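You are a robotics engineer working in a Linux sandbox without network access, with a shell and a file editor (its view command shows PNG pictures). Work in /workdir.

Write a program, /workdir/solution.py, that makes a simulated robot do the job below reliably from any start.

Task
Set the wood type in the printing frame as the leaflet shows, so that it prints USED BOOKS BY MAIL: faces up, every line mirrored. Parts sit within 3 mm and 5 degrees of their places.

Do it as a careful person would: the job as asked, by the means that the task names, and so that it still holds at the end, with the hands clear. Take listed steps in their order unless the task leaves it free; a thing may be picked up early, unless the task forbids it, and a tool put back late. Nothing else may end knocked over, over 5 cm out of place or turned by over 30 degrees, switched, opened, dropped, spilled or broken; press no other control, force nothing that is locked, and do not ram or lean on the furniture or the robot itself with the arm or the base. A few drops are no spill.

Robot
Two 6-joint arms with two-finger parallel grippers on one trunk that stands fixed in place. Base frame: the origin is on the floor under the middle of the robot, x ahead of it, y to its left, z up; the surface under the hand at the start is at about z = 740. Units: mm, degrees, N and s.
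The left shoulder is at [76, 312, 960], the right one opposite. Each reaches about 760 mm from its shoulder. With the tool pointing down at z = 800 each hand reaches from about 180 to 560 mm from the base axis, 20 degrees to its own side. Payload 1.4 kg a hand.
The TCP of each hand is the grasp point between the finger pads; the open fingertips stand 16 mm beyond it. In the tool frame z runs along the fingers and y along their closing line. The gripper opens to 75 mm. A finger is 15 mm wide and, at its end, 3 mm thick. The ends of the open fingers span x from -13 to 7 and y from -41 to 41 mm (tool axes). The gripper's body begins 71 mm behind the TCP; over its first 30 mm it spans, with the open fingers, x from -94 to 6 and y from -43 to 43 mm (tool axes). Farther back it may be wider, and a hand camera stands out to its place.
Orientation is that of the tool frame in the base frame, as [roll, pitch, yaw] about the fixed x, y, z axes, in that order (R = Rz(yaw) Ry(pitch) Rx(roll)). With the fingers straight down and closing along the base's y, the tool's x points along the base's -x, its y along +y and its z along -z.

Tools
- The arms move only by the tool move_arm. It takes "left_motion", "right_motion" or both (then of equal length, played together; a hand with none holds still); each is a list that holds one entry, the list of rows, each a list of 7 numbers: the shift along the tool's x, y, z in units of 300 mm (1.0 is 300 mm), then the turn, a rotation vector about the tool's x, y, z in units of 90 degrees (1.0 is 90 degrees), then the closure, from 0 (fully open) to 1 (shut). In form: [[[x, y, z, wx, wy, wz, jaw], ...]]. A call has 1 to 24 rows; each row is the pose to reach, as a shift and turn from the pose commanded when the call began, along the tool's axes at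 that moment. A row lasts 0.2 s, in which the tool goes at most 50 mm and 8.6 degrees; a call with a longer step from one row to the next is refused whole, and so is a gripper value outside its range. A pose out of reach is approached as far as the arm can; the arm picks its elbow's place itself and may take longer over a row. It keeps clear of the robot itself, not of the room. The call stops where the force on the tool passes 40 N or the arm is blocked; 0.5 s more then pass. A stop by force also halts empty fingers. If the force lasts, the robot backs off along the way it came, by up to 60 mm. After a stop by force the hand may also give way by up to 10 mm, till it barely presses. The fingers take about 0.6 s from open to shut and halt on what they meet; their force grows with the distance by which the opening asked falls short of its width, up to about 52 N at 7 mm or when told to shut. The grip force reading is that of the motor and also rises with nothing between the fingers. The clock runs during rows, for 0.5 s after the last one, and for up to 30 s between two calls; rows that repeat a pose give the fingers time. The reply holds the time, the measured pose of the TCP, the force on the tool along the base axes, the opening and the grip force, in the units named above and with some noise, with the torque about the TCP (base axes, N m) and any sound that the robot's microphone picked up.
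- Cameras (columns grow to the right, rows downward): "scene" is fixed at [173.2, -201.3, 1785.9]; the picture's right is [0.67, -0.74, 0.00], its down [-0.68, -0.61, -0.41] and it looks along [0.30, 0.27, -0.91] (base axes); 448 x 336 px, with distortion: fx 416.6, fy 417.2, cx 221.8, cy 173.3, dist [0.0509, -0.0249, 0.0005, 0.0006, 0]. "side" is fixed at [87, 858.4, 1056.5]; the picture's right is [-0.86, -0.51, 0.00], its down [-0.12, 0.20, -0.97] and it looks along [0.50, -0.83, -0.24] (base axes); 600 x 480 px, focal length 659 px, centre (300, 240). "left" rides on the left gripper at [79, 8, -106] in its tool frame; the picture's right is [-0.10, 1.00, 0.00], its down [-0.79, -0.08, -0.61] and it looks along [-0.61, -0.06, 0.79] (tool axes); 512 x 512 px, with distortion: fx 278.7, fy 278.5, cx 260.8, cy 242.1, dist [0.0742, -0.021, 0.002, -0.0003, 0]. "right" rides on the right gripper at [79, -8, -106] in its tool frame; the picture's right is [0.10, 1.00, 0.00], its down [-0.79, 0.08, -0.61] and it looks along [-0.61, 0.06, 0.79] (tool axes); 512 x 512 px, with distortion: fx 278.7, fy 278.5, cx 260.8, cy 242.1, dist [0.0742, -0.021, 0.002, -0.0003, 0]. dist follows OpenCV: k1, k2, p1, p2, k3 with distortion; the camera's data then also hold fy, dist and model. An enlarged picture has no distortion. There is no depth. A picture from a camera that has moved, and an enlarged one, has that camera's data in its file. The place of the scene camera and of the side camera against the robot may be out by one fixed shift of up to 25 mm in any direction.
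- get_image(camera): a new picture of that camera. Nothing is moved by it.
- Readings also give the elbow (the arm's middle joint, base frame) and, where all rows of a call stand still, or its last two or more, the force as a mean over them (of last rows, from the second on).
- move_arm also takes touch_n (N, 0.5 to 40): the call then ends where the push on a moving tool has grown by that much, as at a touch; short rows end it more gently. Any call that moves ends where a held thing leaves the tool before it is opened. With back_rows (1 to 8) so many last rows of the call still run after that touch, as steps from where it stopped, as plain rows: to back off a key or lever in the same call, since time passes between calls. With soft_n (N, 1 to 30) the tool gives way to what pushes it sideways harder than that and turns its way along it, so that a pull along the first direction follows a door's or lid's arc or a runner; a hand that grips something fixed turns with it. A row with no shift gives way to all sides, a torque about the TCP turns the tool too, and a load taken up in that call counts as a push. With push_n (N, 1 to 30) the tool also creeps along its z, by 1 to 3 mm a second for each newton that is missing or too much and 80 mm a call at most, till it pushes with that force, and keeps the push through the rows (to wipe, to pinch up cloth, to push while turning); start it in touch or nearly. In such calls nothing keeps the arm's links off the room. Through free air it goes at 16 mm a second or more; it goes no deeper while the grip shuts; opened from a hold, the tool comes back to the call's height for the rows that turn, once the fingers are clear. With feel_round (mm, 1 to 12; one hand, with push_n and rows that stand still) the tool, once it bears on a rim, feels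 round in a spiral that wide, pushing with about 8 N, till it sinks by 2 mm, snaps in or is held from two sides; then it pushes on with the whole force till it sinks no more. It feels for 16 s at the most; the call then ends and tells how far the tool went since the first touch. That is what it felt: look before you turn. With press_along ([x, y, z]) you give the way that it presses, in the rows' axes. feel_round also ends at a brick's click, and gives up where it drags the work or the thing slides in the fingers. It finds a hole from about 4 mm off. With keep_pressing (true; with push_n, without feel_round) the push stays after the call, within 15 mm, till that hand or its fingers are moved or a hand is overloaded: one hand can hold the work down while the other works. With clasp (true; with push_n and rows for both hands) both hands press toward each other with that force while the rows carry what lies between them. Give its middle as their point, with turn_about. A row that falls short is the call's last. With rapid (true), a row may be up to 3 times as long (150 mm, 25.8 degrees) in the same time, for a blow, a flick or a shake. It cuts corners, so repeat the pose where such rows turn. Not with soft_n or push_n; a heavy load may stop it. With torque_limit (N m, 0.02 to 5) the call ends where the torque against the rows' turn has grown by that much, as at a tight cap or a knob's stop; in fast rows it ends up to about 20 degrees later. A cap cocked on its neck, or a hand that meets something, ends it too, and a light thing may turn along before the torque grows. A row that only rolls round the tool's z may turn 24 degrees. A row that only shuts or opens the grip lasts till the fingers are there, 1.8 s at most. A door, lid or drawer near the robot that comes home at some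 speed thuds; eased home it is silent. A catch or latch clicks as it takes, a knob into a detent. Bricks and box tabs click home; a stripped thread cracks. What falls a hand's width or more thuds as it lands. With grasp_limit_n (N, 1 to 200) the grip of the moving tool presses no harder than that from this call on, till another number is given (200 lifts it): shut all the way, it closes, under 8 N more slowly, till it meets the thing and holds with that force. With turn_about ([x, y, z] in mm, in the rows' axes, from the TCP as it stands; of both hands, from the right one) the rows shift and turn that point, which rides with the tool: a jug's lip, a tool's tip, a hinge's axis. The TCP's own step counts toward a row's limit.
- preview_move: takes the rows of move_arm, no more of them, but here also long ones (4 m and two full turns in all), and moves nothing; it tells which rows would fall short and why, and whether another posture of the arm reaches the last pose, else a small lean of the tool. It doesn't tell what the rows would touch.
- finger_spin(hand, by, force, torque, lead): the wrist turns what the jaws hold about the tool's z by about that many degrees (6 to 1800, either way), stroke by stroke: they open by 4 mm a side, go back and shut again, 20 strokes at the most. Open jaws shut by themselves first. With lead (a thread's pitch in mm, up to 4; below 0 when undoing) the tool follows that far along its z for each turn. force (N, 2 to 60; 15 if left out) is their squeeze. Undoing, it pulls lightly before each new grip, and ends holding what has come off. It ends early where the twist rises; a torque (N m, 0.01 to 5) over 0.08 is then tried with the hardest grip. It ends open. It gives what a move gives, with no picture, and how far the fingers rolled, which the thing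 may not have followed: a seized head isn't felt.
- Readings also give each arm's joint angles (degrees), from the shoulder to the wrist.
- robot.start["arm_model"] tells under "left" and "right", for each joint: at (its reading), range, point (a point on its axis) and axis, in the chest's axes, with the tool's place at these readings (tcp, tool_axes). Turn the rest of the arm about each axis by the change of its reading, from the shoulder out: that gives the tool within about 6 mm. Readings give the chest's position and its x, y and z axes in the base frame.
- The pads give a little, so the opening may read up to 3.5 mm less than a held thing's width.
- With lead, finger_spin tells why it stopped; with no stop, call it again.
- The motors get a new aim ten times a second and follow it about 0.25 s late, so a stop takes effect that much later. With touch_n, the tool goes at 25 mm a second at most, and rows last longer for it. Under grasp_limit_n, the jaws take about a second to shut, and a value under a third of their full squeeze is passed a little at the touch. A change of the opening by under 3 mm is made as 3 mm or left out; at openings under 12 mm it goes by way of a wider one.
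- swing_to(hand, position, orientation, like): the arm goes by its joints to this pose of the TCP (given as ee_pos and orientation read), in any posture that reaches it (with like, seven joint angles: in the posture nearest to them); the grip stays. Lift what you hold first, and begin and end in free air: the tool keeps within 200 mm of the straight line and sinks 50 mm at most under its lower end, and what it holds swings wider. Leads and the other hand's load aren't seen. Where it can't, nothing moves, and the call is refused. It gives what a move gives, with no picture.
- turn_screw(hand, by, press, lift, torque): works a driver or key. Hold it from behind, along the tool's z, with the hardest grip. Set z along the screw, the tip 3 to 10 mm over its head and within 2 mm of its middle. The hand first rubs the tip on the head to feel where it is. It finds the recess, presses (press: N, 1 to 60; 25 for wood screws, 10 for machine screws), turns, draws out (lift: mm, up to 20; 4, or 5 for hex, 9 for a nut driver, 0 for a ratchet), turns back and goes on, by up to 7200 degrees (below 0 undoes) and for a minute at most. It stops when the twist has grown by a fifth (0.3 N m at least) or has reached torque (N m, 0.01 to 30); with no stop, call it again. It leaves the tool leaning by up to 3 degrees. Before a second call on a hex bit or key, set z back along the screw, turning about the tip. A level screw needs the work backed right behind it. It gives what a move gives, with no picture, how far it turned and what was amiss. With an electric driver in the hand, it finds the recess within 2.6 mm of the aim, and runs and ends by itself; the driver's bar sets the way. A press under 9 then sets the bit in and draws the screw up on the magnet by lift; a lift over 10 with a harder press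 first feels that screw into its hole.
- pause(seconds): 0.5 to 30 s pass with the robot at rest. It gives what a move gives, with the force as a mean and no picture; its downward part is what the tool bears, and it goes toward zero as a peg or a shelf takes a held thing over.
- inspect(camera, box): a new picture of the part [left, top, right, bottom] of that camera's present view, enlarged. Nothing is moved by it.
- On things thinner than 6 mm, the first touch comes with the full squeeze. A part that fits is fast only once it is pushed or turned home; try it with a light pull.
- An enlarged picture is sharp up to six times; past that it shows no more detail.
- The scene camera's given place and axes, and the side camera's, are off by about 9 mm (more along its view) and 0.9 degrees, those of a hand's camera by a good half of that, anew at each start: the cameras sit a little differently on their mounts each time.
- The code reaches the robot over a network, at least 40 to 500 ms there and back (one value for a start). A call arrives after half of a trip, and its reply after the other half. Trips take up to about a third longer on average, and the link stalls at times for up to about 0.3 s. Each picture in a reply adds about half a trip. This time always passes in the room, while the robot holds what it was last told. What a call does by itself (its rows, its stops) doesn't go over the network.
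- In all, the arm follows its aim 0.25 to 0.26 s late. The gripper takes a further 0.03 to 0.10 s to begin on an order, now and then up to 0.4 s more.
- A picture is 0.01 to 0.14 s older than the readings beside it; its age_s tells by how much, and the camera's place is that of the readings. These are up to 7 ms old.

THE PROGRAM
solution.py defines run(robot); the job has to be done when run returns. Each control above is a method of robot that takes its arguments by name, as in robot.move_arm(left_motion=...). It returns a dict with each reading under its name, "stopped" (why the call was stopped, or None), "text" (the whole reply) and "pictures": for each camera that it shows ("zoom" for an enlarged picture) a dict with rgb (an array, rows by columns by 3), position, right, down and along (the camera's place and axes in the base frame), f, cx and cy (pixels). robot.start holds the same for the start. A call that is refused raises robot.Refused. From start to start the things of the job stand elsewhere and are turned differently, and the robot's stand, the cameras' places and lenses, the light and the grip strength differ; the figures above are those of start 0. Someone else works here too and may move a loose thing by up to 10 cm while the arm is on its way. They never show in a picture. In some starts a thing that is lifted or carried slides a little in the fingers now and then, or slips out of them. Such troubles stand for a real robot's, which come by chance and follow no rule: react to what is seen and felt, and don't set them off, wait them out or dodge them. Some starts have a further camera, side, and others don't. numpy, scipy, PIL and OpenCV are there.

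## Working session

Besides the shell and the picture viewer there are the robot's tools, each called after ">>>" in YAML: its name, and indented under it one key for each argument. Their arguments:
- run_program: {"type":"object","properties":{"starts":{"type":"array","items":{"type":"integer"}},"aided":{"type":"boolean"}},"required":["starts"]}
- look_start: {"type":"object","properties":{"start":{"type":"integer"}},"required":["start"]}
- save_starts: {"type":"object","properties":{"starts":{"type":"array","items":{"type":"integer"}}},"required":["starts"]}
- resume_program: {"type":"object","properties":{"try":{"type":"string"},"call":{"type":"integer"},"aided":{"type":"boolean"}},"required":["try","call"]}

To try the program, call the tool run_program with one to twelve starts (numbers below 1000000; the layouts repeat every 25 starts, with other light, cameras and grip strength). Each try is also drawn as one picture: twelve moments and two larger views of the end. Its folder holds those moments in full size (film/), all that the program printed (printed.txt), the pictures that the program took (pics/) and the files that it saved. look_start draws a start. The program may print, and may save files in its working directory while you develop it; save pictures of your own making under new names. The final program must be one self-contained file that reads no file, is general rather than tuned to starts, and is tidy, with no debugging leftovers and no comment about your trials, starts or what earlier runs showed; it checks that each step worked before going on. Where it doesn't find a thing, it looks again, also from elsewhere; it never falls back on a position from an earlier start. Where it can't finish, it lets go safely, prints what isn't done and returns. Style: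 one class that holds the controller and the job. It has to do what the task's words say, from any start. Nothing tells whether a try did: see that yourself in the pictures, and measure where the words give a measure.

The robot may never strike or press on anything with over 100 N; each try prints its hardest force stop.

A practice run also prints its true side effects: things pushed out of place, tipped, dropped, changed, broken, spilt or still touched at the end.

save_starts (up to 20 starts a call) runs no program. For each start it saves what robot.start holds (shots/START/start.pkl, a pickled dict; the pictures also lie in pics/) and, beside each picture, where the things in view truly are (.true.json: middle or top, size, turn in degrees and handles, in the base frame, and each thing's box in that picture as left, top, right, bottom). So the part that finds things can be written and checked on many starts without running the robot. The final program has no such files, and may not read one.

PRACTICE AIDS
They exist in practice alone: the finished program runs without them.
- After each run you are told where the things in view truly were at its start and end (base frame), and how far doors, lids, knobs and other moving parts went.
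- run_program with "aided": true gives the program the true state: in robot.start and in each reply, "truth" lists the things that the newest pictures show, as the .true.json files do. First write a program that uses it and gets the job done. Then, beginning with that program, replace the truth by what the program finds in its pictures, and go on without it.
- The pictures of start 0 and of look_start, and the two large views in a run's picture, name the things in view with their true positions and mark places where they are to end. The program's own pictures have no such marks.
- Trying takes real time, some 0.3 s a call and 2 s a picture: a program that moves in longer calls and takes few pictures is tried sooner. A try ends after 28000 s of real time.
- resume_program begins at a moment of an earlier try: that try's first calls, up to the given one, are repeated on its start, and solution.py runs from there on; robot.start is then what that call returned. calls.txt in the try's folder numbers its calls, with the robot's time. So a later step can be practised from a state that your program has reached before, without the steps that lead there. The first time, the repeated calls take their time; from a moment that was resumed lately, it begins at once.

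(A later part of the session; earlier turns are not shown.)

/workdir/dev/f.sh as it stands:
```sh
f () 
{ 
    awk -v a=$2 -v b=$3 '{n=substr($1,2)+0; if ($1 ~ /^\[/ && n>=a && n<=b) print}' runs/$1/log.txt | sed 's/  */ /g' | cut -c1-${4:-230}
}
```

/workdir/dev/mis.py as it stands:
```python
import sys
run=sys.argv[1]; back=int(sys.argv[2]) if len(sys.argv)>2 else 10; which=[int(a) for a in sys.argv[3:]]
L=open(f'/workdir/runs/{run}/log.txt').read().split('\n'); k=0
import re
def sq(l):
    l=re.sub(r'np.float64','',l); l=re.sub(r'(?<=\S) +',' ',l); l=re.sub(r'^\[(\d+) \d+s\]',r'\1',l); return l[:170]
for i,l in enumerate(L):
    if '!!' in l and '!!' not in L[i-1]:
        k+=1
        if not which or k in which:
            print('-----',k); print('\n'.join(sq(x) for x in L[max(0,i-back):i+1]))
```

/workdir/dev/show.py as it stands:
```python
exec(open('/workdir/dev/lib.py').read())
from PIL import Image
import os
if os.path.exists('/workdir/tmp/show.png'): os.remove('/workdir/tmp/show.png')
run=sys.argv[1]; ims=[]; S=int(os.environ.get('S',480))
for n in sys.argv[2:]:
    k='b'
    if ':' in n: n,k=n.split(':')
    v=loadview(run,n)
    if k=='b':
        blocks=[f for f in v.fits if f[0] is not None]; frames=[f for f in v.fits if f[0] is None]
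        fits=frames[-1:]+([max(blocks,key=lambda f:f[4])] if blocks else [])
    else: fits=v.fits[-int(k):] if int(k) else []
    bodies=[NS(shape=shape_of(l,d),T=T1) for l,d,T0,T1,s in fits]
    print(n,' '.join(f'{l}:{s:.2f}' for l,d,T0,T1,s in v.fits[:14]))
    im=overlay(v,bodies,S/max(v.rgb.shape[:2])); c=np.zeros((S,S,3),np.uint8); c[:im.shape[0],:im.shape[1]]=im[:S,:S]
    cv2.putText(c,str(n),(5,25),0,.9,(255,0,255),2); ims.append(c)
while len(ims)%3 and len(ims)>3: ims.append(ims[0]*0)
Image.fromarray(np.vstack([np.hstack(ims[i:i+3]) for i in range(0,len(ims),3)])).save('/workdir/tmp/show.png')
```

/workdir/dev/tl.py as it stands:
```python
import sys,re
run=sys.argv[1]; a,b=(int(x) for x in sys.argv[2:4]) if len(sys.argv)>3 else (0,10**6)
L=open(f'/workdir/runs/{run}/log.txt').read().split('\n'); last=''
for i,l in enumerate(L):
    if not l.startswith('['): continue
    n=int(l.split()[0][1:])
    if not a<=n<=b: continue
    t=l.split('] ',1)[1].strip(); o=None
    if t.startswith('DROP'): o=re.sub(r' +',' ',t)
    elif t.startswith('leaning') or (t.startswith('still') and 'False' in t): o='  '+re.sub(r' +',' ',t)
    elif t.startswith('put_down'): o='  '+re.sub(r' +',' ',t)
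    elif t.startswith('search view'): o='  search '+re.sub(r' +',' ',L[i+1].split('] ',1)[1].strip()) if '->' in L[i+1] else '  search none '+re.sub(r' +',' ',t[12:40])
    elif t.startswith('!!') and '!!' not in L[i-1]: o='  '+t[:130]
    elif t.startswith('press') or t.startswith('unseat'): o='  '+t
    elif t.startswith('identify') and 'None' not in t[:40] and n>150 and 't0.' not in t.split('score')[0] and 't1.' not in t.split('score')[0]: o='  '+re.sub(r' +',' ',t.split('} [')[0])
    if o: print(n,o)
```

```bash
cd /workdir; . dev/f.sh; f 029_start32 640 872 200 | grep 'seat slot\|draw_frame\|press' | grep '\-59\|draw\|press'; S=520 python3 dev/show.py 029_start32 806 845 857 869 884 899
```

```text
[650 1230s] seat slot(M,-2,-59) ok [ 1.6 -0.3 0.8 0.5 1.1 0.2] 0.99 face 0.87
[678 1286s] seat slot(blank,22,-59) ok [ 2.8 -0.1 0.1 -0.4 0.6 -0. ] 0.89 face 1.0
[704 1334s] seat slot(Y,43,-59) ok [ 1.7 0.3 -0.4 -0.6 -0.4 0.6] 0.95 face 0.82
[725 1380s] seat slot(B,68,-59) ok [ 1.7 -0.2 0.6 0.6 0.9 0.3] 0.98 face 0.91
[728 1389s] seat slot(L,-72,-59) ok [ 1. -0. 0.1 0.3 0.6 -0. ] 1.0 face 0.81
[728 1389s] seat slot(I,-54,-59) ok [ 1.4 -0. -0. 0.1 0. 0.3] 0.97 face 0.87
[728 1389s] seat slot(A,-34,-59) ok [ 1.3 0. -0.1 -0. 0.2 0.1] 0.97 face 0.9
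[728 1389s] seat slot(M,-2,-59) ok [ 1.3 -0. 0. 0.3 0.4 0.2] 0.99 face 0.88
[728 1389s] seat slot(blank,22,-59) None [ 0.7 0. -0. -0.1 0. -0. ] 0.75 face 0.88
[730 1398s] seat slot(blank,22,-59) ok [-0.6 -0. 0.4 0.4 -0.2 0.4] 1.0 face 1.0
[730 1398s] seat slot(Y,43,-59) ok [ 1.3 0.2 -0.6 -0.2 0.2 0.1] 1.0 face 0.86
[730 1398s] seat slot(B,68,-59) ok [ 2.2 -0. -0. 0.3 0.3 -0.3] 0.99 face 0.81
[730 1398s] draw_frame [148. 3. 0.]
[790 1557s] seat slot(L,-72,-59) ok [ 0.1 0.2 0.5 0.5 0.5 -1.3] 1.0 face 0.91
[793 1567s] seat slot(I,-54,-59) None [ 0. -0. -0.5 -0.4 -0.2 -0.7] 0.53 face 0.91
[798 1586s] seat slot(I,-54,-59) ok [ 1.7 -0.1 -0.1 0.2 -0.4 -0.5] 0.98 face 0.86
[800 1590s] seat slot(A,-34,-59) ok [ 0.2 -0.1 0.6 -0.4 -0.1 -0.5] 0.9 face 0.9
[802 1596s] seat slot(M,-2,-59) ok [ 0.8 0.2 1. -0.9 -0.4 -0.7] 0.92 face 0.82
[804 1602s] seat slot(blank,22,-59) ok [ 0.6 -0. 1.2 0.2 0. -0.1] 1.0 face 1.0
[806 1609s] seat slot(Y,43,-59) ok [ 0.1 0.4 4. -0.1 0. -0.2] 0.89 face 0.91
[806 1609s] press slot(Y,43,-59)
[820 1639s] seat slot(Y,43,-59) ok [ 3.2 -0. 0.7 -0.1 -0.5 -0.2] 0.97 face 0.87
[823 1649s] seat slot(L,-72,-59) ok [ 1.4 -0.1 0.1 0.3 0.8 -0.3] 0.98 face 0.85
[823 1649s] seat slot(I,-54,-59) ok [ 1.8 -0.1 0. 0.1 0.3 -0.2] 1.0 face 0.67
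[823 1649s] seat slot(A,-34,-59) ok [ 1.9 -0.1 0.1 -0.2 0.5 -0.5] 0.99 face 0.83
[823 1649s] seat slot(M,-2,-59) ok [ 2. 0.1 -0.2 -1. 0.9 -0.3] 0.95 face 0.75
[823 1649s] seat slot(blank,22,-59) None [ 0.3 0.2 3.6 -0.8 -0. -0.1] 0.75 face 0.75
[826 1661s] seat slot(blank,22,-59) ok [ 0.8 -0. 1.1 0.2 0. -0.2] 0.86 face 1.0
[826 1661s] seat slot(Y,43,-59) ok [ 2.3 0.1 -0.2 -0.4 0.4 -0.1] 0.99 face 0.9
[826 1661s] seat slot(B,68,-59) ok [ 2.4 0.1 -0.2 -0.5 0.2 -0.4] 0.99 face 0.67
[828 1667s] seat slot(B,68,-59) ok [ 2.3 0. 2.2 -0.2 0.9 0.4] 0.9 face 0.86
[828 1667s] press slot(B,68,-59)
[839 1684s] seat slot(B,68,-59) ok [1.6 0.1 0.5 0.1 1. 0. ] 0.99 face 0.9
[842 1694s] seat slot(L,-72,-59) ok [ 0.5 -0.2 0.5 0.5 0.7 -0.4] 1.0 face 0.86
[842 1694s] seat slot(I,-54,-59) ok [ 0.9 -0.1 0.2 0.5 0.1 -0.3] 1.0 face 0.69
[842 1694s] seat slot(A,-34,-59) ok [ 1. -0.1 0.3 0.2 0.3 -0.6] 0.97 face 0.84
[842 1694s] seat slot(M,-2,-59) ok [ 1. 0.1 -0.1 -0.5 1. -0.4] 0.98 face 0.75
[842 1694s] seat slot(blank,22,-59) None [ 0.5 -0. 0. 0. -0. -0. ] 0.0 face 0.75
[845 1706s] seat slot(blank,22,-59) ok [-0.3 -0. 2.8 0.1 -0.1 -0.3] 0.92 face 1.0
[845 1706s] seat slot(Y,43,-59) ok [ 1.5 0. -0.1 -0.2 0.5 -0.4] 1.0 face 0.9
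[845 1706s] seat slot(B,68,-59) ok [ 1.5 0. -0.2 -0.2 0.5 -0.3] 0.99 face 0.67
[845 1706s] press slot(blank,22,-59)
[857 1731s] seat slot(blank,22,-59) ok [ 0.4 -0. 3.5 0.1 -0. -0.2] 0.8 face 0.99
[857 1731s] press slot(blank,22,-59)
[869 1751s] seat slot(blank,22,-59) ok [ 0.8 0.1 3.2 0. 0. -0.1] 0.81 face 0.99
[869 1751s] unseat slot(blank,22,-59)
806 None:0.58 None:0.71 None:0.46 None:0.71 None:0.48 None:0.57 None:0.71 Y:0.83 Y:0.89
845 None:0.73 None:0.71 None:0.48 None:0.30 None:0.71 None:0.42 None:0.73  :0.80  :0.92
857 None:0.55 None:0.68 None:0.68 None:0.67 None:0.67 None:0.68 None:0.67  :0.50  :0.80
869 None:0.67 None:0.67 None:0.66 None:0.65 None:0.67 None:0.67 None:0.67  :0.50  :0.81
884 None:0.49 None:0.52 None:0.49 None:0.25 None:0.53 None:0.34 None:0.52  :0.03  :0.22  :0.24  :0.58  :0.11  :0.10  :0.10
899 None:0.14 None:0.55 None:0.04 None:0.10 None:0.54 None:0.21 None:0.54  :0.59  :0.59  :0.53  :0.58  :0.77  :0.63  :0.60
```

View /workdir/tmp/show.png

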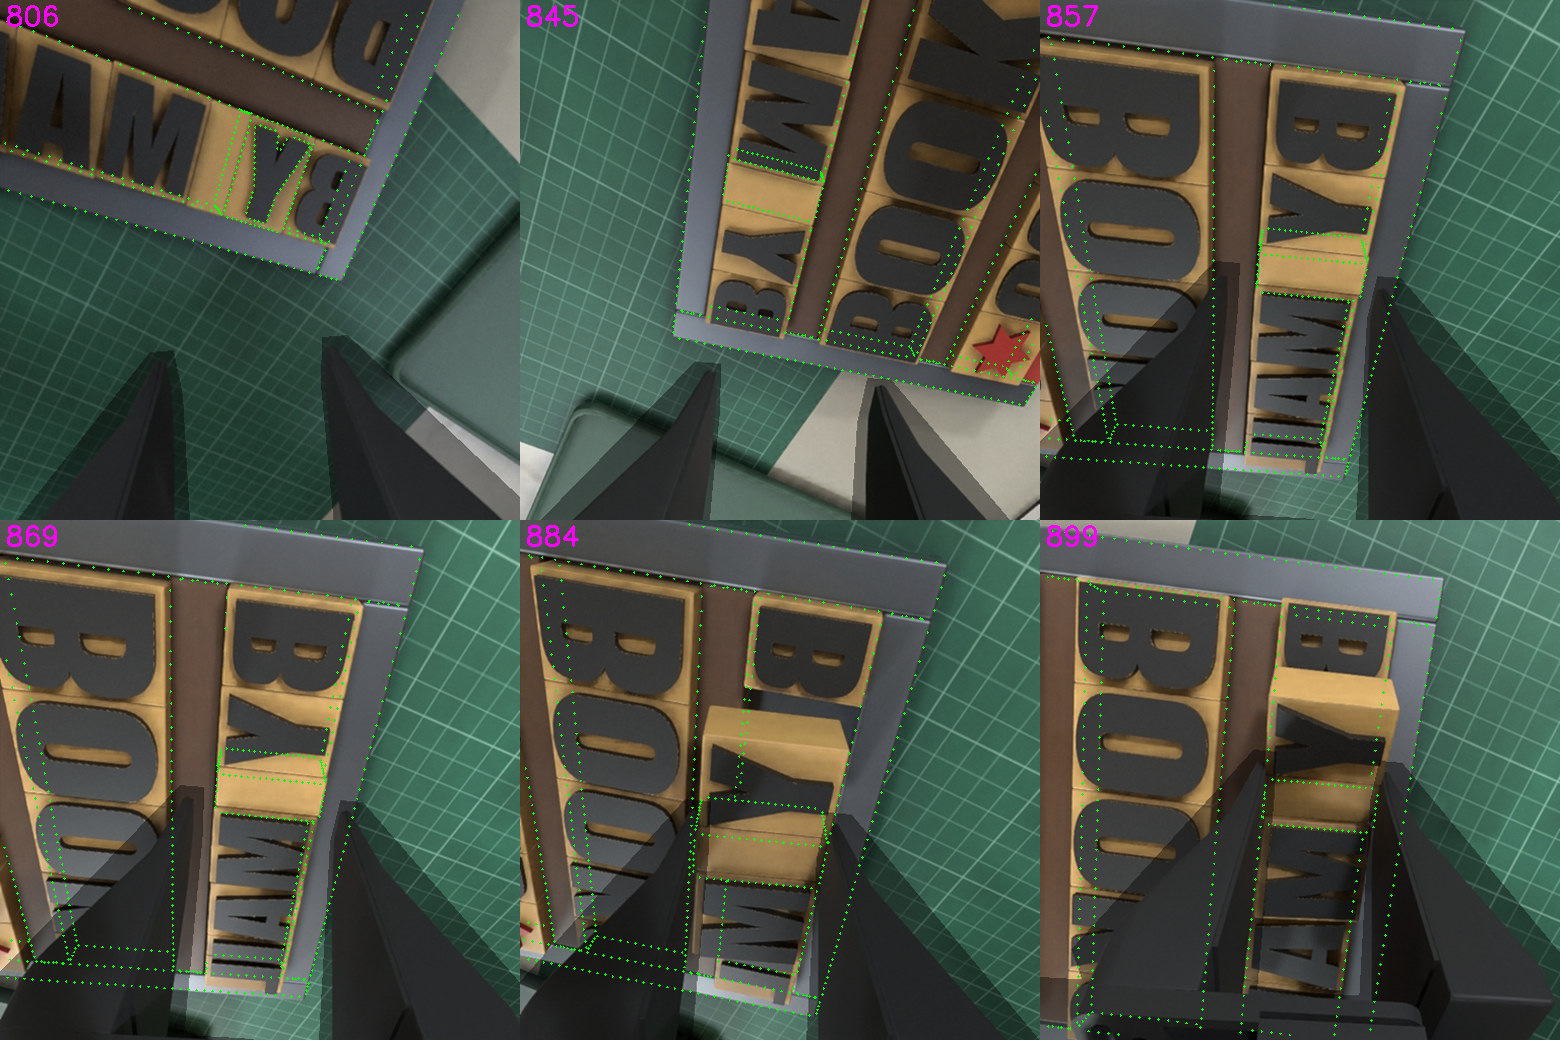

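```bash
cd /workdir; python3 dev/mis.py 029_start29 26 1 2 | grep -v ' look '; python3 dev/tl.py 029_start29 380 1080
```

```text
----- 1
371 sight left {shape=large O T=<[561. 196.2 746.2] y-95.2 t1.1> score=0.99}
372 -> True
373 drive left 2 <[557.8 195.5 767.7] ty84.6 t1.1> miss [ 1.1 -0.8 -0.1] [-0.2 0. 0.3] lead [ 1.7 -0.9 -0.9 -0. -0.2 0.3] F [0.7, 0.5, 0.2] w 64.5
374 drive left 1 <[557.8 195.5 767.7] ty84.6 t1.1> miss [ 1. -0.8 -0.2] [-0.2 0. 0.3] lead [ 0.7 -0. -0.7 0.2 -0.2 0.1] F [0.0, 0.4, 0.1] w 64.5
375 grip left (0, 20) 47.5 20.2
376 drive left 1 <[558.7 194.7 811. ] ty84.9 t1.1> miss [-0.2 0.9 -2.4] [0.1 0.1 0.1] lead [ 0.9 -1. 1.7 0.1 -0.3 -0. ] F [-0.8, -0.4, -0.3] w 47.5
376 -> True
376 CK insert
376 insert left slot(large O,-4,0)
378 drive left 21 <[367.1 -41.4 812.5] ty-5.3 t9.1> miss [0.1 0.2 2.2] [ 0.4 -0.1 0.2] lead [ 0.9 -1.2 -0.5 -0.2 -0.2 -0.3] F [-1.4, 1.3, -0.6] w 47.5
379 drive left 1 <[367.1 -41.4 812.5] ty-5.3 t9.1> miss [ 0.3 -0.4 -0.7] [-0.2 -0.1 -0.1] lead [ 0.5 -0.8 0.2 -0.1 -0. -0.2] F [0.6, -1.2, 0.2] w 47.5
379 align left slot(large O,-4,0) <[ 2.8 2.4 47.8] y0.0 t9.0> [2.50,4,4,3,..]
380 row [-1.5 1.7 0.5 0.1 -0.9 -0.1] 0.72 7
380 hold [ -2.1 -0.2 -22.8 -0.5 -1.9 -0.5] score 0.93 8
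380 held [ 7.9 0.7 41.7 8.5 0.3 -0.6]
380 -> <[373.3 -45.2 740.6] y174.6 t0.9>
381 drive left 1 <[368.6 -43.4 788.8] ty-4.7 t9.6> miss [-0.4 0.1 0.9] [ 0.1 -0.1 -0.2] lead [ 0.9 -0.9 -0.8 -0.1 0.1 0. ] F [-0.1, 0.7, 0.0] w 47.5
382 drive left 1 <[368.6 -43.4 788.8] ty-4.7 t9.6> miss [-0.4 -0. -0.1] [ 0.1 0. -0.2] lead [ 1.3 -0.8 -0.7 -0.2 0.1 0.2] F [-0.4, -0.2, -1.1] w 47.5
382 align left slot(large O,-4,0) <[ 2.8 2.4 25.8] y0.0 t9.0> [1.50,1.20,1.20,1.50,..]
383 row [-2. 1.7 -0.4 0.7 -0.6 0.1] 0.8 7
383 hold [ -2.1 0.1 -22.6 -0.7 -1.7 -0.3] score 0.94 8
383 held [ 7.2 2.9 19.8 8. -0.2 -0.2]
383 -> <[373.9 -45.3 739.7] y174.8 t1.0>
383 !! insert RuntimeError('the large O block sits too deep between the fingers')
----- 2
663 align right slot(blank,22,-59) <[ 29.8 -56.1 46.8] y0.0 t9.0> [2.50,4,4,3,..]
664 row [-1.5 -0.5 2.2 -0.8 -1. 0.3] 0.82 7
664 hold [ -1.7 -0.1 -26.4 -0.2 -3.5 0.4] score 0.98 8
664 held [ 8.4 1.8 33.4 9.8 -1.3 -0.4]
665 drive right 1 <[347.1 18.7 816.4] ty-5.2 t8.8> miss [-1. -1.4 -1.1] [-0.2 0.3 -0.1] lead [ 0.1 0.1 1.7 0.3 -0.4 -0.1] F [0.1, 1.2, -0.5] w 35.4
666 drive right 1 <[347.1 18.7 816.4] ty-5.2 t8.8> miss [0.6 0.7 0.4] [ 0.2 -0. -0.2] lead [-0.5 -0.6 1.2 0. -0.4 0.1] F [-1.1, -0.6, 0.1] w 35.4
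667 drive right 1 <[347.1 18.7 816.4] ty-5.2 t8.8> miss [-0.5 -0.1 -0.7] [-0.1 -0.2 0.2] lead [ 0. -0.5 2. 0.1 -0.2 -0.1] F [-0.1, 0.1, 0.1] w 35.4
668 row [-2.1 -1. 2.5 -1. -0.9 0.3] 0.83 7
668 hold [ -2. -0.4 -25.8 -0.3 -3.7 0.4] score 0.92 8
668 held [ 7.8 2.8 39.3 9.2 -0.1 0.2]
668 -> <[374.2 -42.5 742.6] y174.9 t1.3>
669 drive right 1 <[346.8 19.2 794.2] ty-5.2 t8.8> miss [-0.1 -0.1 1.8] [-0.1 0.1 0.1] lead [ 0.2 -0.4 0.1 0.3 -0.3 -0.1] F [-1.4, -2.1, 0.0] w 35.4
670 drive right 1 <[346.8 19.2 794.2] ty-5.2 t8.8> miss [ 0.4 0.4 -0.9] [ 0.2 -0.2 0.1] lead [-0.3 -0.8 1. 0. -0.1 -0.2] F [1.1, 0.2, 0.6] w 35.4
671 drive right 1 <[346.8 19.2 794.2] ty-5.2 t8.8> miss [0.4 0.1 0.3] [ 0.1 -0.2 -0.2] lead [-0.7 -0.8 0.6 -0.1 0.1 -0. ] F [-0.6, 0.3, 0.0] w 35.4
671 align right slot(blank,22,-59) <[ 29.8 -56.1 24.8] y0.0 t9.0> [1.50,1.20,1.20,1.50,..]
672 row [-2.1 -0.6 2.2 -0.9 -1. 0.2] 0.85 7
672 hold [ -1.6 -0.6 -26.5 -0.5 -4.2 0.5] score 0.91 8
672 held [ 7.4 1.8 17.7 8.6 -0.2 -0.1]
672 -> <[374.1 -43. 742.2] y174.9 t1.3>
673 drive right 10 <[347. 20.7 779.3] ty-5.6 t3.2> miss [-0.9 -2. 0.4] [-0.7 0.1 0.2] lead [-0.7 -0.8 0.6 -0.1 0.1 -0. ] F [-0.2, -0.4, 0.4] w 35.4
674 row [-3.3 -0.5 1.3 -1. -0.8 0. ] 0.82 7
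674 hold [ -1.6 -0.6 -26.5 -0.5 -4.2 0.5] score 0.54 23
674 !! see_held RuntimeError('the blank block is not seen between the fingers')
383   !! insert RuntimeError('the large O block sits too deep between the fingers')
384   put_down left <[465. 94. 740.5] y179.7 t0.8>
487   put_down right <[ 371. -188. 740.1] y-150.0 t0.2>
521   press slot(L,-72,-59)
544   put_down right <[ 371. -188. 740.1] y-150.0 t0.3>
619   put_down left <[371. 141. 740.1] y180.0 t0.2>
674   !! see_held RuntimeError('the blank block is not seen between the fingers')
675   put_down right <[ 324. -188. 740.2] y-149.5 t0.5>
699   still blank False 0.31 [0.9 0.5 0.3]
714   leaning [708, 710, 712, 714] [ 327.2 -187.5 766.1] [blank] -> {shape=blank T=<[ 323.9 -188.2 740.2] y-148.9 t1.3> score=0.98 gain=663.74} 8 s
742   !! advance RuntimeError('the L block is not to be seen')
766   press slot(I,-54,-59)
798   !! see_held RuntimeError('the blank block is not seen between the fingers')
799   put_down right <[ 371. -282. 740.4] y-179.6 t1.1>
823   still blank False 0.22 [1. 1.3 0. ]
838   leaning [832, 834, 836, 838] [ 373. -281.2 766.1] [blank] -> {shape=blank T=<[ 371.2 -281.7 759.2] ty1.1 t1.5> score=0.95 gain=589.42} 8 s
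942   press slot(blank,22,-59)
954   !! advance RuntimeError('the B block is not to be seen')
1023   press slot(large O,-4,0)
```

```bash
cd /workdir; python3 dev/mis.py 029_start36 30 1 | grep -v ' look '; python3 dev/tl.py 029_start36 600 1080;  . dev/f.sh; f 029_start36 640 940 | grep 'seat slot(blank\|press\|unseat\|draw_fr'
```

```text
----- 1
632 held [ 9.6 1.9 40.3 8.2 1.9 0.4]
633 drive right 1 <[419. 11. 811.4] ty28.3 t24.5> miss [-0.8 -0.5 -1.7] [-0.3 -0.2 0.2] lead [ 0.5 0.4 0.5 0.2 -0.2 -0. ] F [0.7, 0.2, -0.5] w 35.3
634 drive right 1 <[419. 11. 811.4] ty28.3 t24.5> miss [0.6 0.4 0.7] [ 0.2 -0.1 0.2] lead [-0.1 0.1 -0.1 0. -0.1 -0.2] F [0.5, 0.7, -0.5] w 35.3
635 drive right 1 <[419. 11. 811.4] ty28.3 t24.5> miss [-0.1 0.6 0.3] [ 0.1 -0. -0.1] lead [ 0. -0.5 -0.4 -0.1 -0. -0.1] F [-1.7, -1.4, 0.4] w 35.3
636 row [-0.1 0.4 0.6 0.5 -0.2 -0.4] 0.74 7
636 hold [ -0.2 -0.1 -26.4 -0.6 22.3 0.2] score 0.88 8
636 held [ 5.8 3.6 40.3 8.8 -0.2 -0. ]
636 -> <[373.4 53.9 740.7] y30.2 t0.6>
637 drive right 1 <[419.4 10.7 789.2] ty28.1 t24.6> miss [0.1 0.3 1. ] [-0.2 -0.2 -0.2] lead [-0. -0.8 -1.4 0.1 0.1 0.1] F [-0.6, -0.7, 1.1] w 35.3
638 drive right 1 <[419.4 10.7 789.2] ty28.1 t24.6> miss [ 0. -0.8 -0.6] [-0.1 0.2 -0.2] lead [-0. 0. -0.8 0.1 -0.1 0.3] F [0.4, -0.5, 0.9] w 35.3
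639 drive right 1 <[419.4 10.7 789.2] ty28.1 t24.6> miss [0.2 0.3 0.1] [-0.1 0.2 0.1] lead [-0.3 -0.3 -0.9 0.2 -0.2 0.3] F [-0.1, -0.7, -0.4] w 35.3
639 align right slot(blank,22,-59) <[ 28.1 -56.1 24.8] y0.0 t9.0> [1.50,1.20,1.20,1.50,..]
640 row [-0.2 -0.5 0.2 0.6 0. -0.4] 0.73 7
640 hold [ -0.1 -0.4 -27.2 -1.1 21.9 0.3] score 0.87 8
640 held [ 6.4 3.6 17.8 8.4 -0.5 0.1]
640 -> <[373.7 53. 740.3] y30.2 t0.6>
641 drive right 10 <[420.7 8.1 775.3] ty29.7 t21.9> miss [-0. 2.7 1.4] [1. 0.1 0.5] lead [-0.3 -0.3 -0.9 0.2 -0.2 0.3] F [-1.1, 0.5, 1.6] w 35.3
642 row [-0.4 -0.8 0. 0.4 0. -0.5] 0.66 7
642 hold [ 2. -0. -28.2 -0.8 21.2 -0.2] score 0.85 8
642 held [ 9.7 0.2 4.8 1.6 -1.2 0.2]
643 drive right 2 <[408.5 4.5 775.7] ty30.2 t21.2> miss [9. 7.4 2.7] [ 1.7 -2.5 -0.1] lead [-0.3 -0.3 -0.9 0.2 -0.2 0.3] F [2.7, 2.6, 0.4] w 35.3
643 release right 4.50
644 grip right ((45.0),) 45.4 0.0
645 drive right 1 <[413. 8.5 804.1] ty30.3 t23.3> miss [ 0.5 -1.3 -2.3] [-0.1 -0.1 0.2] lead [-0.8 1. 1.3 0.2 -0.2 0.1] F [-0.2, 0.2, -0.5] w 45.4
646 row [-0.4 -0.5 1.2 0.5 -0.1 -0.4] 0.71 7
646 seat slot(blank,22,-59) None [ 0.2 0.1 -0.2 -0.2 -0. -0. ] 0.56 face 0.86
646 !! insert RuntimeError('the blank block is not seen to sit in its slot')
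646   !! insert RuntimeError('the blank block is not seen to sit in its slot')
679   leaning [672, 675, 677, 679] [442.5 27.9 766.1] [blank] -> {shape=blank T=<[451.4 31.1 756.5] y29.9 t89.9> score=0.78 gain=807.58} 8 s
691   put_down right <[418. -94. 747.7] y-90.3 t90.0>
707   leaning [701, 703, 705, 707] [ 420.6 -103. 766.1] [blank] -> {shape=blank T=<[ 423.6 -113.1 748.3] y-89.9 t90.4> score=0.88 gain=784.20} 8 s
728   put_down right <[277. -94. 743.3] y-120.0 t25.6>
745   leaning [739, 741, 743, 745] [275.9 -97.2 766.1] [blank] -> {shape=blank T=<[280.3 -88.6 759.3] ty59.7 t1.4> score=0.95 gain=704.37} 8 s
877   press slot(star,65,59)
[646 1354s] seat slot(blank,22,-59) None [ 0.2 0.1 -0.2 -0.2 -0. -0. ] 0.56 face 0.86
[655 1381s] seat slot(blank,22,-59) None [ 0.4 0.1 4. -0.3 -0. 0.8] 0.65 face 0.42
[660 1400s] seat slot(blank,22,-59) None [ 0.7 -0. 0. 0.1 0. 0. ] 0.0 face 0.42
[710 1531s] seat slot(blank,22,-59) None [ 0.5 0. -0. -0.1 -0. -0. ] 0.05 face 0.67
[713 1543s] seat slot(blank,22,-59) None [-0.3 0.1 0.3 -0.1 -0.1 0.8] 0.65 face 0.4
[718 1562s] seat slot(blank,22,-59) None [ 0.5 0. -0. -0.1 -0. -0. ] 0.0 face 0.4
[774 1693s] seat slot(blank,22,-59) ok [ 2.4 0.2 1. -0.6 0.3 0.3] 1.0 face 0.99
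[829 1817s] seat slot(blank,22,-59) None [ 0.5 -0. 0. 0. 0. 0. ] 0.0 face 0.73
[832 1830s] seat slot(blank,22,-59) ok [ 1.1 -0. 0.8 -0.2 -0.2 0.2] 1.0 face 0.99
[832 1830s] draw_frame [180.1 -30. 0. ]
[877 1933s] press slot(star,65,59)
[895 1972s] seat slot(blank,22,-59) None [ 0.5 -0.1 0.4 0.2 0. 0.1] 0.75 face 0.81
[898 1983s] seat slot(blank,22,-59) ok [ 0.5 0. 0.4 -0.2 0.1 -0.2] 1.0 face 1.0
[927 2093s] seat slot(blank,22,-59) ok [-0.1 -0. 0.2 -0.1 -0. -0.1] 0.75 face 1.0
```

```bash
cd /workdir; S=520 python3 dev/show.py 029_start36 640 642 646; cp tmp/show.png tmp/a.png;  S=520 python3 dev/show.py 029_start29 674 521 ; . dev/f.sh; f 029_start29 505 1080 | grep 'None \|press\|unseat\|!!' | grep -v 'identify\|plan\|rest=\|0\.[0-3][0-9]* face\| 0\.0 face'
```

```text
640 None:0.67 None:0.73 None:0.72 None:0.71 None:0.72 None:0.73 None:0.72  :0.87
642 None:0.52 None:0.65 None:0.66 None:0.52 None:0.66 None:0.66 None:0.65  :0.85
646 None:0.70 None:0.71 None:0.71 None:0.61 None:0.71 None:0.71 None:0.71  :0.56  :0.36  :0.24  :0.45  :0.12  :0.12
674 None:0.60 None:0.82 None:0.28 None:0.27 None:0.82 None:0.50 None:0.82  :0.54  :0.54  :0.42  :0.51  :0.39  :0.40  :0.35
521 None:0.73 None:0.75 None:0.25 None:0.24 None:0.81 None:0.80 None:0.55 L:0.96
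[521 1044s] press slot(L,-72,-59)
[674 1349s] !! see_held RuntimeError('the blank block is not seen between the fingers')
[674 1349s] !! insert RuntimeError('the blank block is not seen between the fingers')
[674 1349s] !! advance RuntimeError('the blank block is not seen between the fingers')
[688 1382s] seat slot(blank,22,-59) None [ 1.8 -0. 3.9 0.1 0.2 0.5] 0.71 face 0.27
[693 1399s] seat slot(blank,22,-59) None [ 2.1 -0.1 3.7 0.2 0.2 0.4] 0.69 face 0.44
[720 1466s] seat slot(L,-72,-59) None [1.9 0.1 1. 0.9 0. 0.2] 0.5 face 0.88
[725 1486s] seat slot(L,-72,-59) None [ 1.3 0.2 3.5 -0.7 -0. 0.1] 0.48 face 0.88
[728 1499s] seat slot(I,-54,-59) None [1.4 0. 0.3 0.6 0.2 0.5] 0.49 face 0.88
[735 1524s] seat slot(blank,22,-59) None [ 1.8 -0. 4. 0.1 0.2 0.8] 0.66 face 0.76
[737 1532s] seat slot(blank,22,-59) None [ 1.6 -0.1 3.9 0.3 0.2 0.4] 0.71 face 0.27
[742 1548s] seat slot(blank,22,-59) None [ 1.6 -0.1 3.9 0.5 0.2 0. ] 0.71 face 0.45
[742 1548s] !! advance RuntimeError('the L block is not to be seen')
[758 1586s] seat slot(blank,22,-59) None [ 1.5 -0. 4. 0.1 0.1 0.6] 0.65 face 0.78
[761 1598s] seat slot(blank,22,-59) None [ 1.5 -0. 3.9 0.1 0.1 0.3] 0.71 face 0.29
[766 1614s] seat slot(blank,22,-59) None [ 1.7 -0. 3.6 0. 0.1 0.1] 0.63 face 0.43
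[766 1614s] press slot(I,-54,-59)
[798 1684s] !! see_held RuntimeError('the blank block is not seen between the fingers')
[798 1684s] !! insert RuntimeError('the blank block is not seen between the fingers')
[798 1684s] !! advance RuntimeError('the blank block is not seen between the fingers')
[812 1717s] seat slot(blank,22,-59) None [ 1.8 -0. 3.9 0.2 0.2 0.5] 0.71 face 0.28
[817 1733s] seat slot(blank,22,-59) None [ 1.5 -0.1 3.9 0.3 0.1 -0.1] 0.67 face 0.47
[841 1788s] seat slot(blank,22,-59) None [1.4 0. 3.9 0. 0.1 0.7] 0.69 face 0.79
[844 1798s] seat slot(blank,22,-59) None [ 1.8 -0.1 3.8 0.2 0.2 0.4] 0.71 face 0.27
[849 1815s] seat slot(blank,22,-59) None [ 1.5 -0.1 3.9 0.4 0.2 -0.1] 0.7 face 0.49
[942 2032s] press slot(blank,22,-59)
[954 2059s] !! advance RuntimeError('the B block is not to be seen')
[966 2094s] seat slot(blank,22,-59) None [ 1.1 -0.1 0.3 0.1 0.1 0.1] 0.78 face 0.8
[1023 2257s] press slot(large O,-4,0)
```

View /workdir/tmp/a.png

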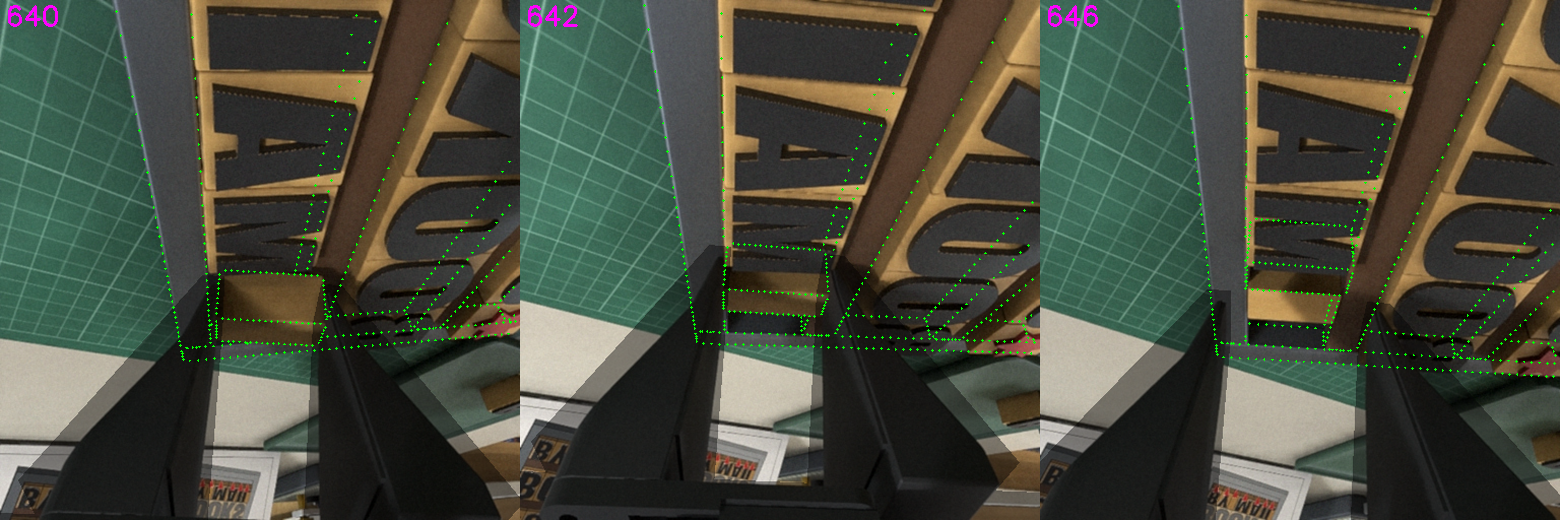

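```bash
cd /workdir; . dev/f.sh; f 029_start29 505 1080 | grep -B1 'seat slot(\(L\|I\|B\|large O,-4\)' | grep -v '^--\|look ' | cut -c1-150 | head -90; S=520 python3 dev/show.py 029_start29 720 725 728 521 674 954
```

```text
[521 1044s] row [-5.1 0.2 1.5 -0.2 -0.6 0. ] 0.81 7
[521 1044s] seat slot(L,-72,-59) ok [ 4.1 -0.3 2.4 0.1 -0.5 0.1] 0.96 face 0.77
[535 1070s] row [-2.5 0.3 0.6 -0.5 0.3 -0.3] 0.7 7
[535 1070s] seat slot(L,-72,-59) ok [ 4.2 0.1 0.2 0.1 -0.2 0.5] 0.9 face 0.72
[577 1155s] row [-4. -0.7 1.8 -0.4 -0.4 0.2] 0.64 7
[577 1155s] seat slot(I,-54,-59) ok [ 4. 0. 1. -0. -1.3 -0.1] 0.89 face 0.76
[717 1454s] seat slot(large K,-38,0) ok [ 2. -0.1 0.3 0.3 0.8 1. ] 1.0 face 0.81
[717 1454s] seat slot(large O,-4,0) ok [ 2.2 -0.1 0.7 -0.2 0.2 0.6] 1.0 face 0.87
[717 1454s] seat slot(large B,65,0) ok [ 2.8 -0.1 0.6 0.1 0.4 0.8] 0.97 face 0.88
[717 1454s] seat slot(L,-72,-59) None [ 0.9 0. -0.1 -0.1 0. -0.2] 0.1 face 0.88
[720 1466s] row [ 4.8 3.4 0.9 0.2 -0.8 0.1] 0.76 7
[720 1466s] seat slot(L,-72,-59) None [1.9 0.1 1. 0.9 0. 0.2] 0.5 face 0.88
[725 1486s] row [ 1.1 1.5 3.6 0.4 -0.7 1.1] 0.76 7
[725 1486s] seat slot(L,-72,-59) None [ 1.3 0.2 3.5 -0.7 -0. 0.1] 0.48 face 0.88
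[725 1486s] seat slot(I,-54,-59) None [ 1.1 -0. 0.1 0.1 0.1 -0.1] 0.08 face 0.88
[728 1499s] row [ 1.3 2.7 2.1 -0.8 -0.6 0.2] 0.59 7
[728 1499s] seat slot(I,-54,-59) None [1.4 0. 0.3 0.6 0.2 0.5] 0.49 face 0.88
[733 1518s] row [ 5.3 3.8 -0. 0.3 -0.8 0.3] 0.72 7
[733 1518s] seat slot(I,-54,-59) ok [ 2.6 -0.2 2.4 1. 0.2 0.4] 1.0 face 0.8
[742 1548s] seat slot(Y,43,-59) None [ 0.5 0.1 -0.2 -0.3 -0. -0. ] 0.0 face 0.45
[742 1548s] seat slot(B,68,-59) None [ 0.5 0.1 -0.2 -0.3 0. 0. ] 0.0 face 0.45
[751 1574s] row [ 4.3 3.8 -0. 0.3 -0.5 0.1] 0.78 7
[751 1574s] seat slot(L,-72,-59) ok [2.4 0.2 0.9 0.8 0.2 0.2] 1.0 face 0.91
[758 1586s] seat slot(large K,-38,0) ok [ 1.6 -0.1 0.3 0.3 0.9 0.7] 1.0 face 0.82
[758 1586s] seat slot(large O,-4,0) ok [ 2. -0.1 0.7 -0.3 0.5 0.5] 1.0 face 0.87
[758 1586s] seat slot(large B,65,0) ok [ 2.7 -0.1 0.6 0.1 0.6 0.5] 0.98 face 0.88
[758 1586s] seat slot(L,-72,-59) ok [ 2.3 -0. -0. 0.2 0.8 0.5] 0.98 face 0.72
[758 1586s] seat slot(I,-54,-59) ok [ 2.5 -0.1 -0. 0.4 0.5 0.6] 0.97 face 0.76
[766 1614s] seat slot(Y,43,-59) None [ 0.5 -0. 0. 0.1 0. 0. ] 0.0 face 0.43
[766 1614s] seat slot(B,68,-59) None [ 0.5 0. -0. -0. -0. -0. ] 0.0 face 0.43
[779 1641s] row [ 3.8 5.2 1.5 0.2 -0.6 0.4] 0.73 7
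[779 1641s] seat slot(I,-54,-59) ok [ 2.5 -0. 0.6 0.1 0.8 -0. ] 1.0 face 0.8
[841 1788s] seat slot(large K,-38,0) ok [ 1.6 -0.1 0.3 0.3 0.9 0.6] 1.0 face 0.81
[841 1788s] seat slot(large O,-4,0) ok [ 2. -0.1 0.7 -0.3 0.3 0.6] 1.0 face 0.87
[841 1788s] seat slot(large B,65,0) ok [ 2.7 -0.1 0.5 0.1 0.5 0.5] 0.98 face 0.88
[841 1788s] seat slot(L,-72,-59) ok [ 2.2 -0. -0. 0.2 0.8 0.5] 0.98 face 0.72
[841 1788s] seat slot(I,-54,-59) ok [ 2.6 -0.1 0. 0.5 0.5 0.6] 0.97 face 0.75
[849 1815s] seat slot(Y,43,-59) None [ 0.5 -0. 0.1 0.1 -0. -0. ] 0.0 face 0.49
[849 1815s] seat slot(B,68,-59) None [ 0.5 0. -0.1 -0.1 -0. 0. ] 0.0 face 0.49
[930 1989s] row [ 4.4 4.2 0.7 -0.3 -0.2 0. ] 0.76 7
[930 1989s] seat slot(B,68,-59) ok [ 3.7 0.2 -0.2 -0.2 -0.9 0.3] 0.92 face 0.86
[932 1997s] seat slot(large K,-38,0) ok [ 1.6 -0.1 0.3 0.4 0.9 0.7] 1.0 face 0.81
[932 1997s] seat slot(large O,-4,0) ok [ 2. -0.1 0.7 -0.3 0.4 0.5] 1.0 face 0.88
[932 1997s] seat slot(large B,65,0) ok [ 2.9 -0.1 0.5 0. 0.6 0.5] 0.99 face 0.88
[932 1997s] seat slot(L,-72,-59) ok [ 2.3 -0.1 0. 0.3 0.8 0.5] 0.98 face 0.72
[932 1997s] seat slot(I,-54,-59) ok [ 2.5 -0.1 -0. 0.4 0.5 0.7] 0.97 face 0.76
[935 2007s] seat slot(Y,43,-59) ok [ 3.1 -0. 0.1 0.2 0.3 0.5] 0.98 face 0.8
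[935 2007s] seat slot(B,68,-59) None [ 2.3 0. -0.1 -0.1 0.3 -0.1] 0.36 face 0.8
[937 2015s] row [ 4.1 4.8 0.3 0. -1.3 -0.1] 0.7 7
[937 2015s] seat slot(B,68,-59) None [ 1.3 0.2 0.1 -0.5 0.2 0.3] 0.25 face 0.8
[942 2032s] row [ 0.9 1.4 0.9 0.8 -1.2 0.9] 0.68 7
[942 2032s] seat slot(B,68,-59) None [ 1.2 -0.2 1.6 -0.2 0.2 0.3] 0.35 face 0.8
[962 2084s] row [-0.8 0.8 -0.7 0.4 -1. -0.3] 0.75 7
[962 2084s] seat slot(B,68,-59) ok [2.6 0.3 0.4 0.5 1. 0.1] 0.98 face 0.95
[966 2094s] seat slot(large K,-38,0) ok [ 1.2 -0.1 0.3 0.1 0.4 0.2] 0.98 face 0.81
[966 2094s] seat slot(large O,-4,0) ok [ 1.5 -0.1 0.8 -0.4 0.7 0.2] 1.0 face 0.87
[966 2094s] seat slot(large B,65,0) ok [ 2.3 -0.2 0.4 0.4 0.6 0.1] 1.0 face 0.87
[966 2094s] seat slot(L,-72,-59) ok [ 0.8 -0. 0.2 0.2 0.9 0.2] 0.98 face 0.71
[966 2094s] seat slot(I,-54,-59) ok [ 1.3 -0.1 0.1 0.3 0.2 0.2] 1.0 face 0.75
[969 2106s] seat slot(Y,43,-59) ok [ 2.2 -0.1 0.2 0.1 0.5 -0.1] 0.97 face 0.78
[969 2106s] seat slot(B,68,-59) ok [ 2.4 0. -0.1 -0.1 0.6 0. ] 0.96 face 0.84
[1023 2257s] row [ 0.8 1. -1.5 -0.3 -0.6 -0.1] 0.65 7
[1023 2257s] seat slot(large O,-4,0) ok [2.4 0. 2. 0.3 0.5 0. ] 1.0 face 0.86
[1035 2283s] row [-0.6 0.3 1.3 -1. -0.7 0.2] 0.74 7
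[1035 2283s] seat slot(large O,-4,0) ok [ 2.4 0.1 0.8 0.2 -0. 0. ] 0.99 face 0.8
[1038 2294s] seat slot(large K,-38,0) ok [ 0.4 -0. 0.1 0.1 0.1 0.1] 0.96 face 0.78
[1038 2294s] seat slot(large O,-4,0) ok [ 1.6 -0.1 0.1 -0.3 0. 0. ] 1.0 face 0.82
[1038 2294s] seat slot(large B,65,0) ok [ 2.4 0. -0.3 -0.2 0.1 0.3] 0.98 face 0.83
[1038 2294s] seat slot(L,-72,-59) ok [ 1.7 -0.3 0.7 0.8 1. -0.1] 0.97 face 0.67
[1038 2294s] seat slot(I,-54,-59) ok [ 1.9 -0.1 -0.1 0.3 0.2 0.3] 1.0 face 0.75
[1043 2314s] seat slot(Y,43,-59) ok [ 2.5 -0. -0.2 -0. 0.1 0.1] 1.0 face 0.7
[1043 2314s] seat slot(B,68,-59) ok [ 2.7 0. -0.4 0. 0.1 0.1] 0.95 face 0.81
[1056 2364s] row [-0.6 0.9 -0.3 -0.6 -0.2 0.1] 0.66 7
[1056 2364s] seat slot(L,-72,-59) ok [ 2. -0.4 1. 0.8 0.5 -0.3] 0.96 face 0.72
[1058 2369s] row [ 1.1 -1.3 -0.1 -0.5 0. 0.4] 0.7 7
[1058 2369s] seat slot(I,-54,-59) ok [ 2.4 -0.1 -0.2 0.1 -1.3 0. ] 0.87 face 0.79
[1071 2424s] row [ 0.5 -3.8 0.5 -0.7 -0.5 0.3] 0.81 7
[1071 2424s] seat slot(B,68,-59) ok [ 2.5 0.1 0.3 -0. 0.3 0. ] 0.96 face 0.92
720 None:0.53 None:0.75 None:0.03 None:0.76 None:0.30 None:0.75 None:0.37 L:0.50 L:0.50
725 None:0.31 None:0.75 None:0.33 None:0.75 None:0.31 None:0.76 None:0.66 L:0.43 L:0.48
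728 None:0.58 None:0.59 None:0.34 None:0.59 None:0.22 None:0.59 None:0.38 I:0.49 I:0.39
521 None:0.73 None:0.75 None:0.25 None:0.24 None:0.81 None:0.80 None:0.55 L:0.96
674 None:0.60 None:0.82 None:0.28 None:0.27 None:0.82 None:0.50 None:0.82  :0.54  :0.54  :0.42  :0.51  :0.39  :0.40  :0.35
954 None:0.65 None:0.66 None:0.07 None:0.38 None:0.06 None:0.65 None:0.08  :0.93
```

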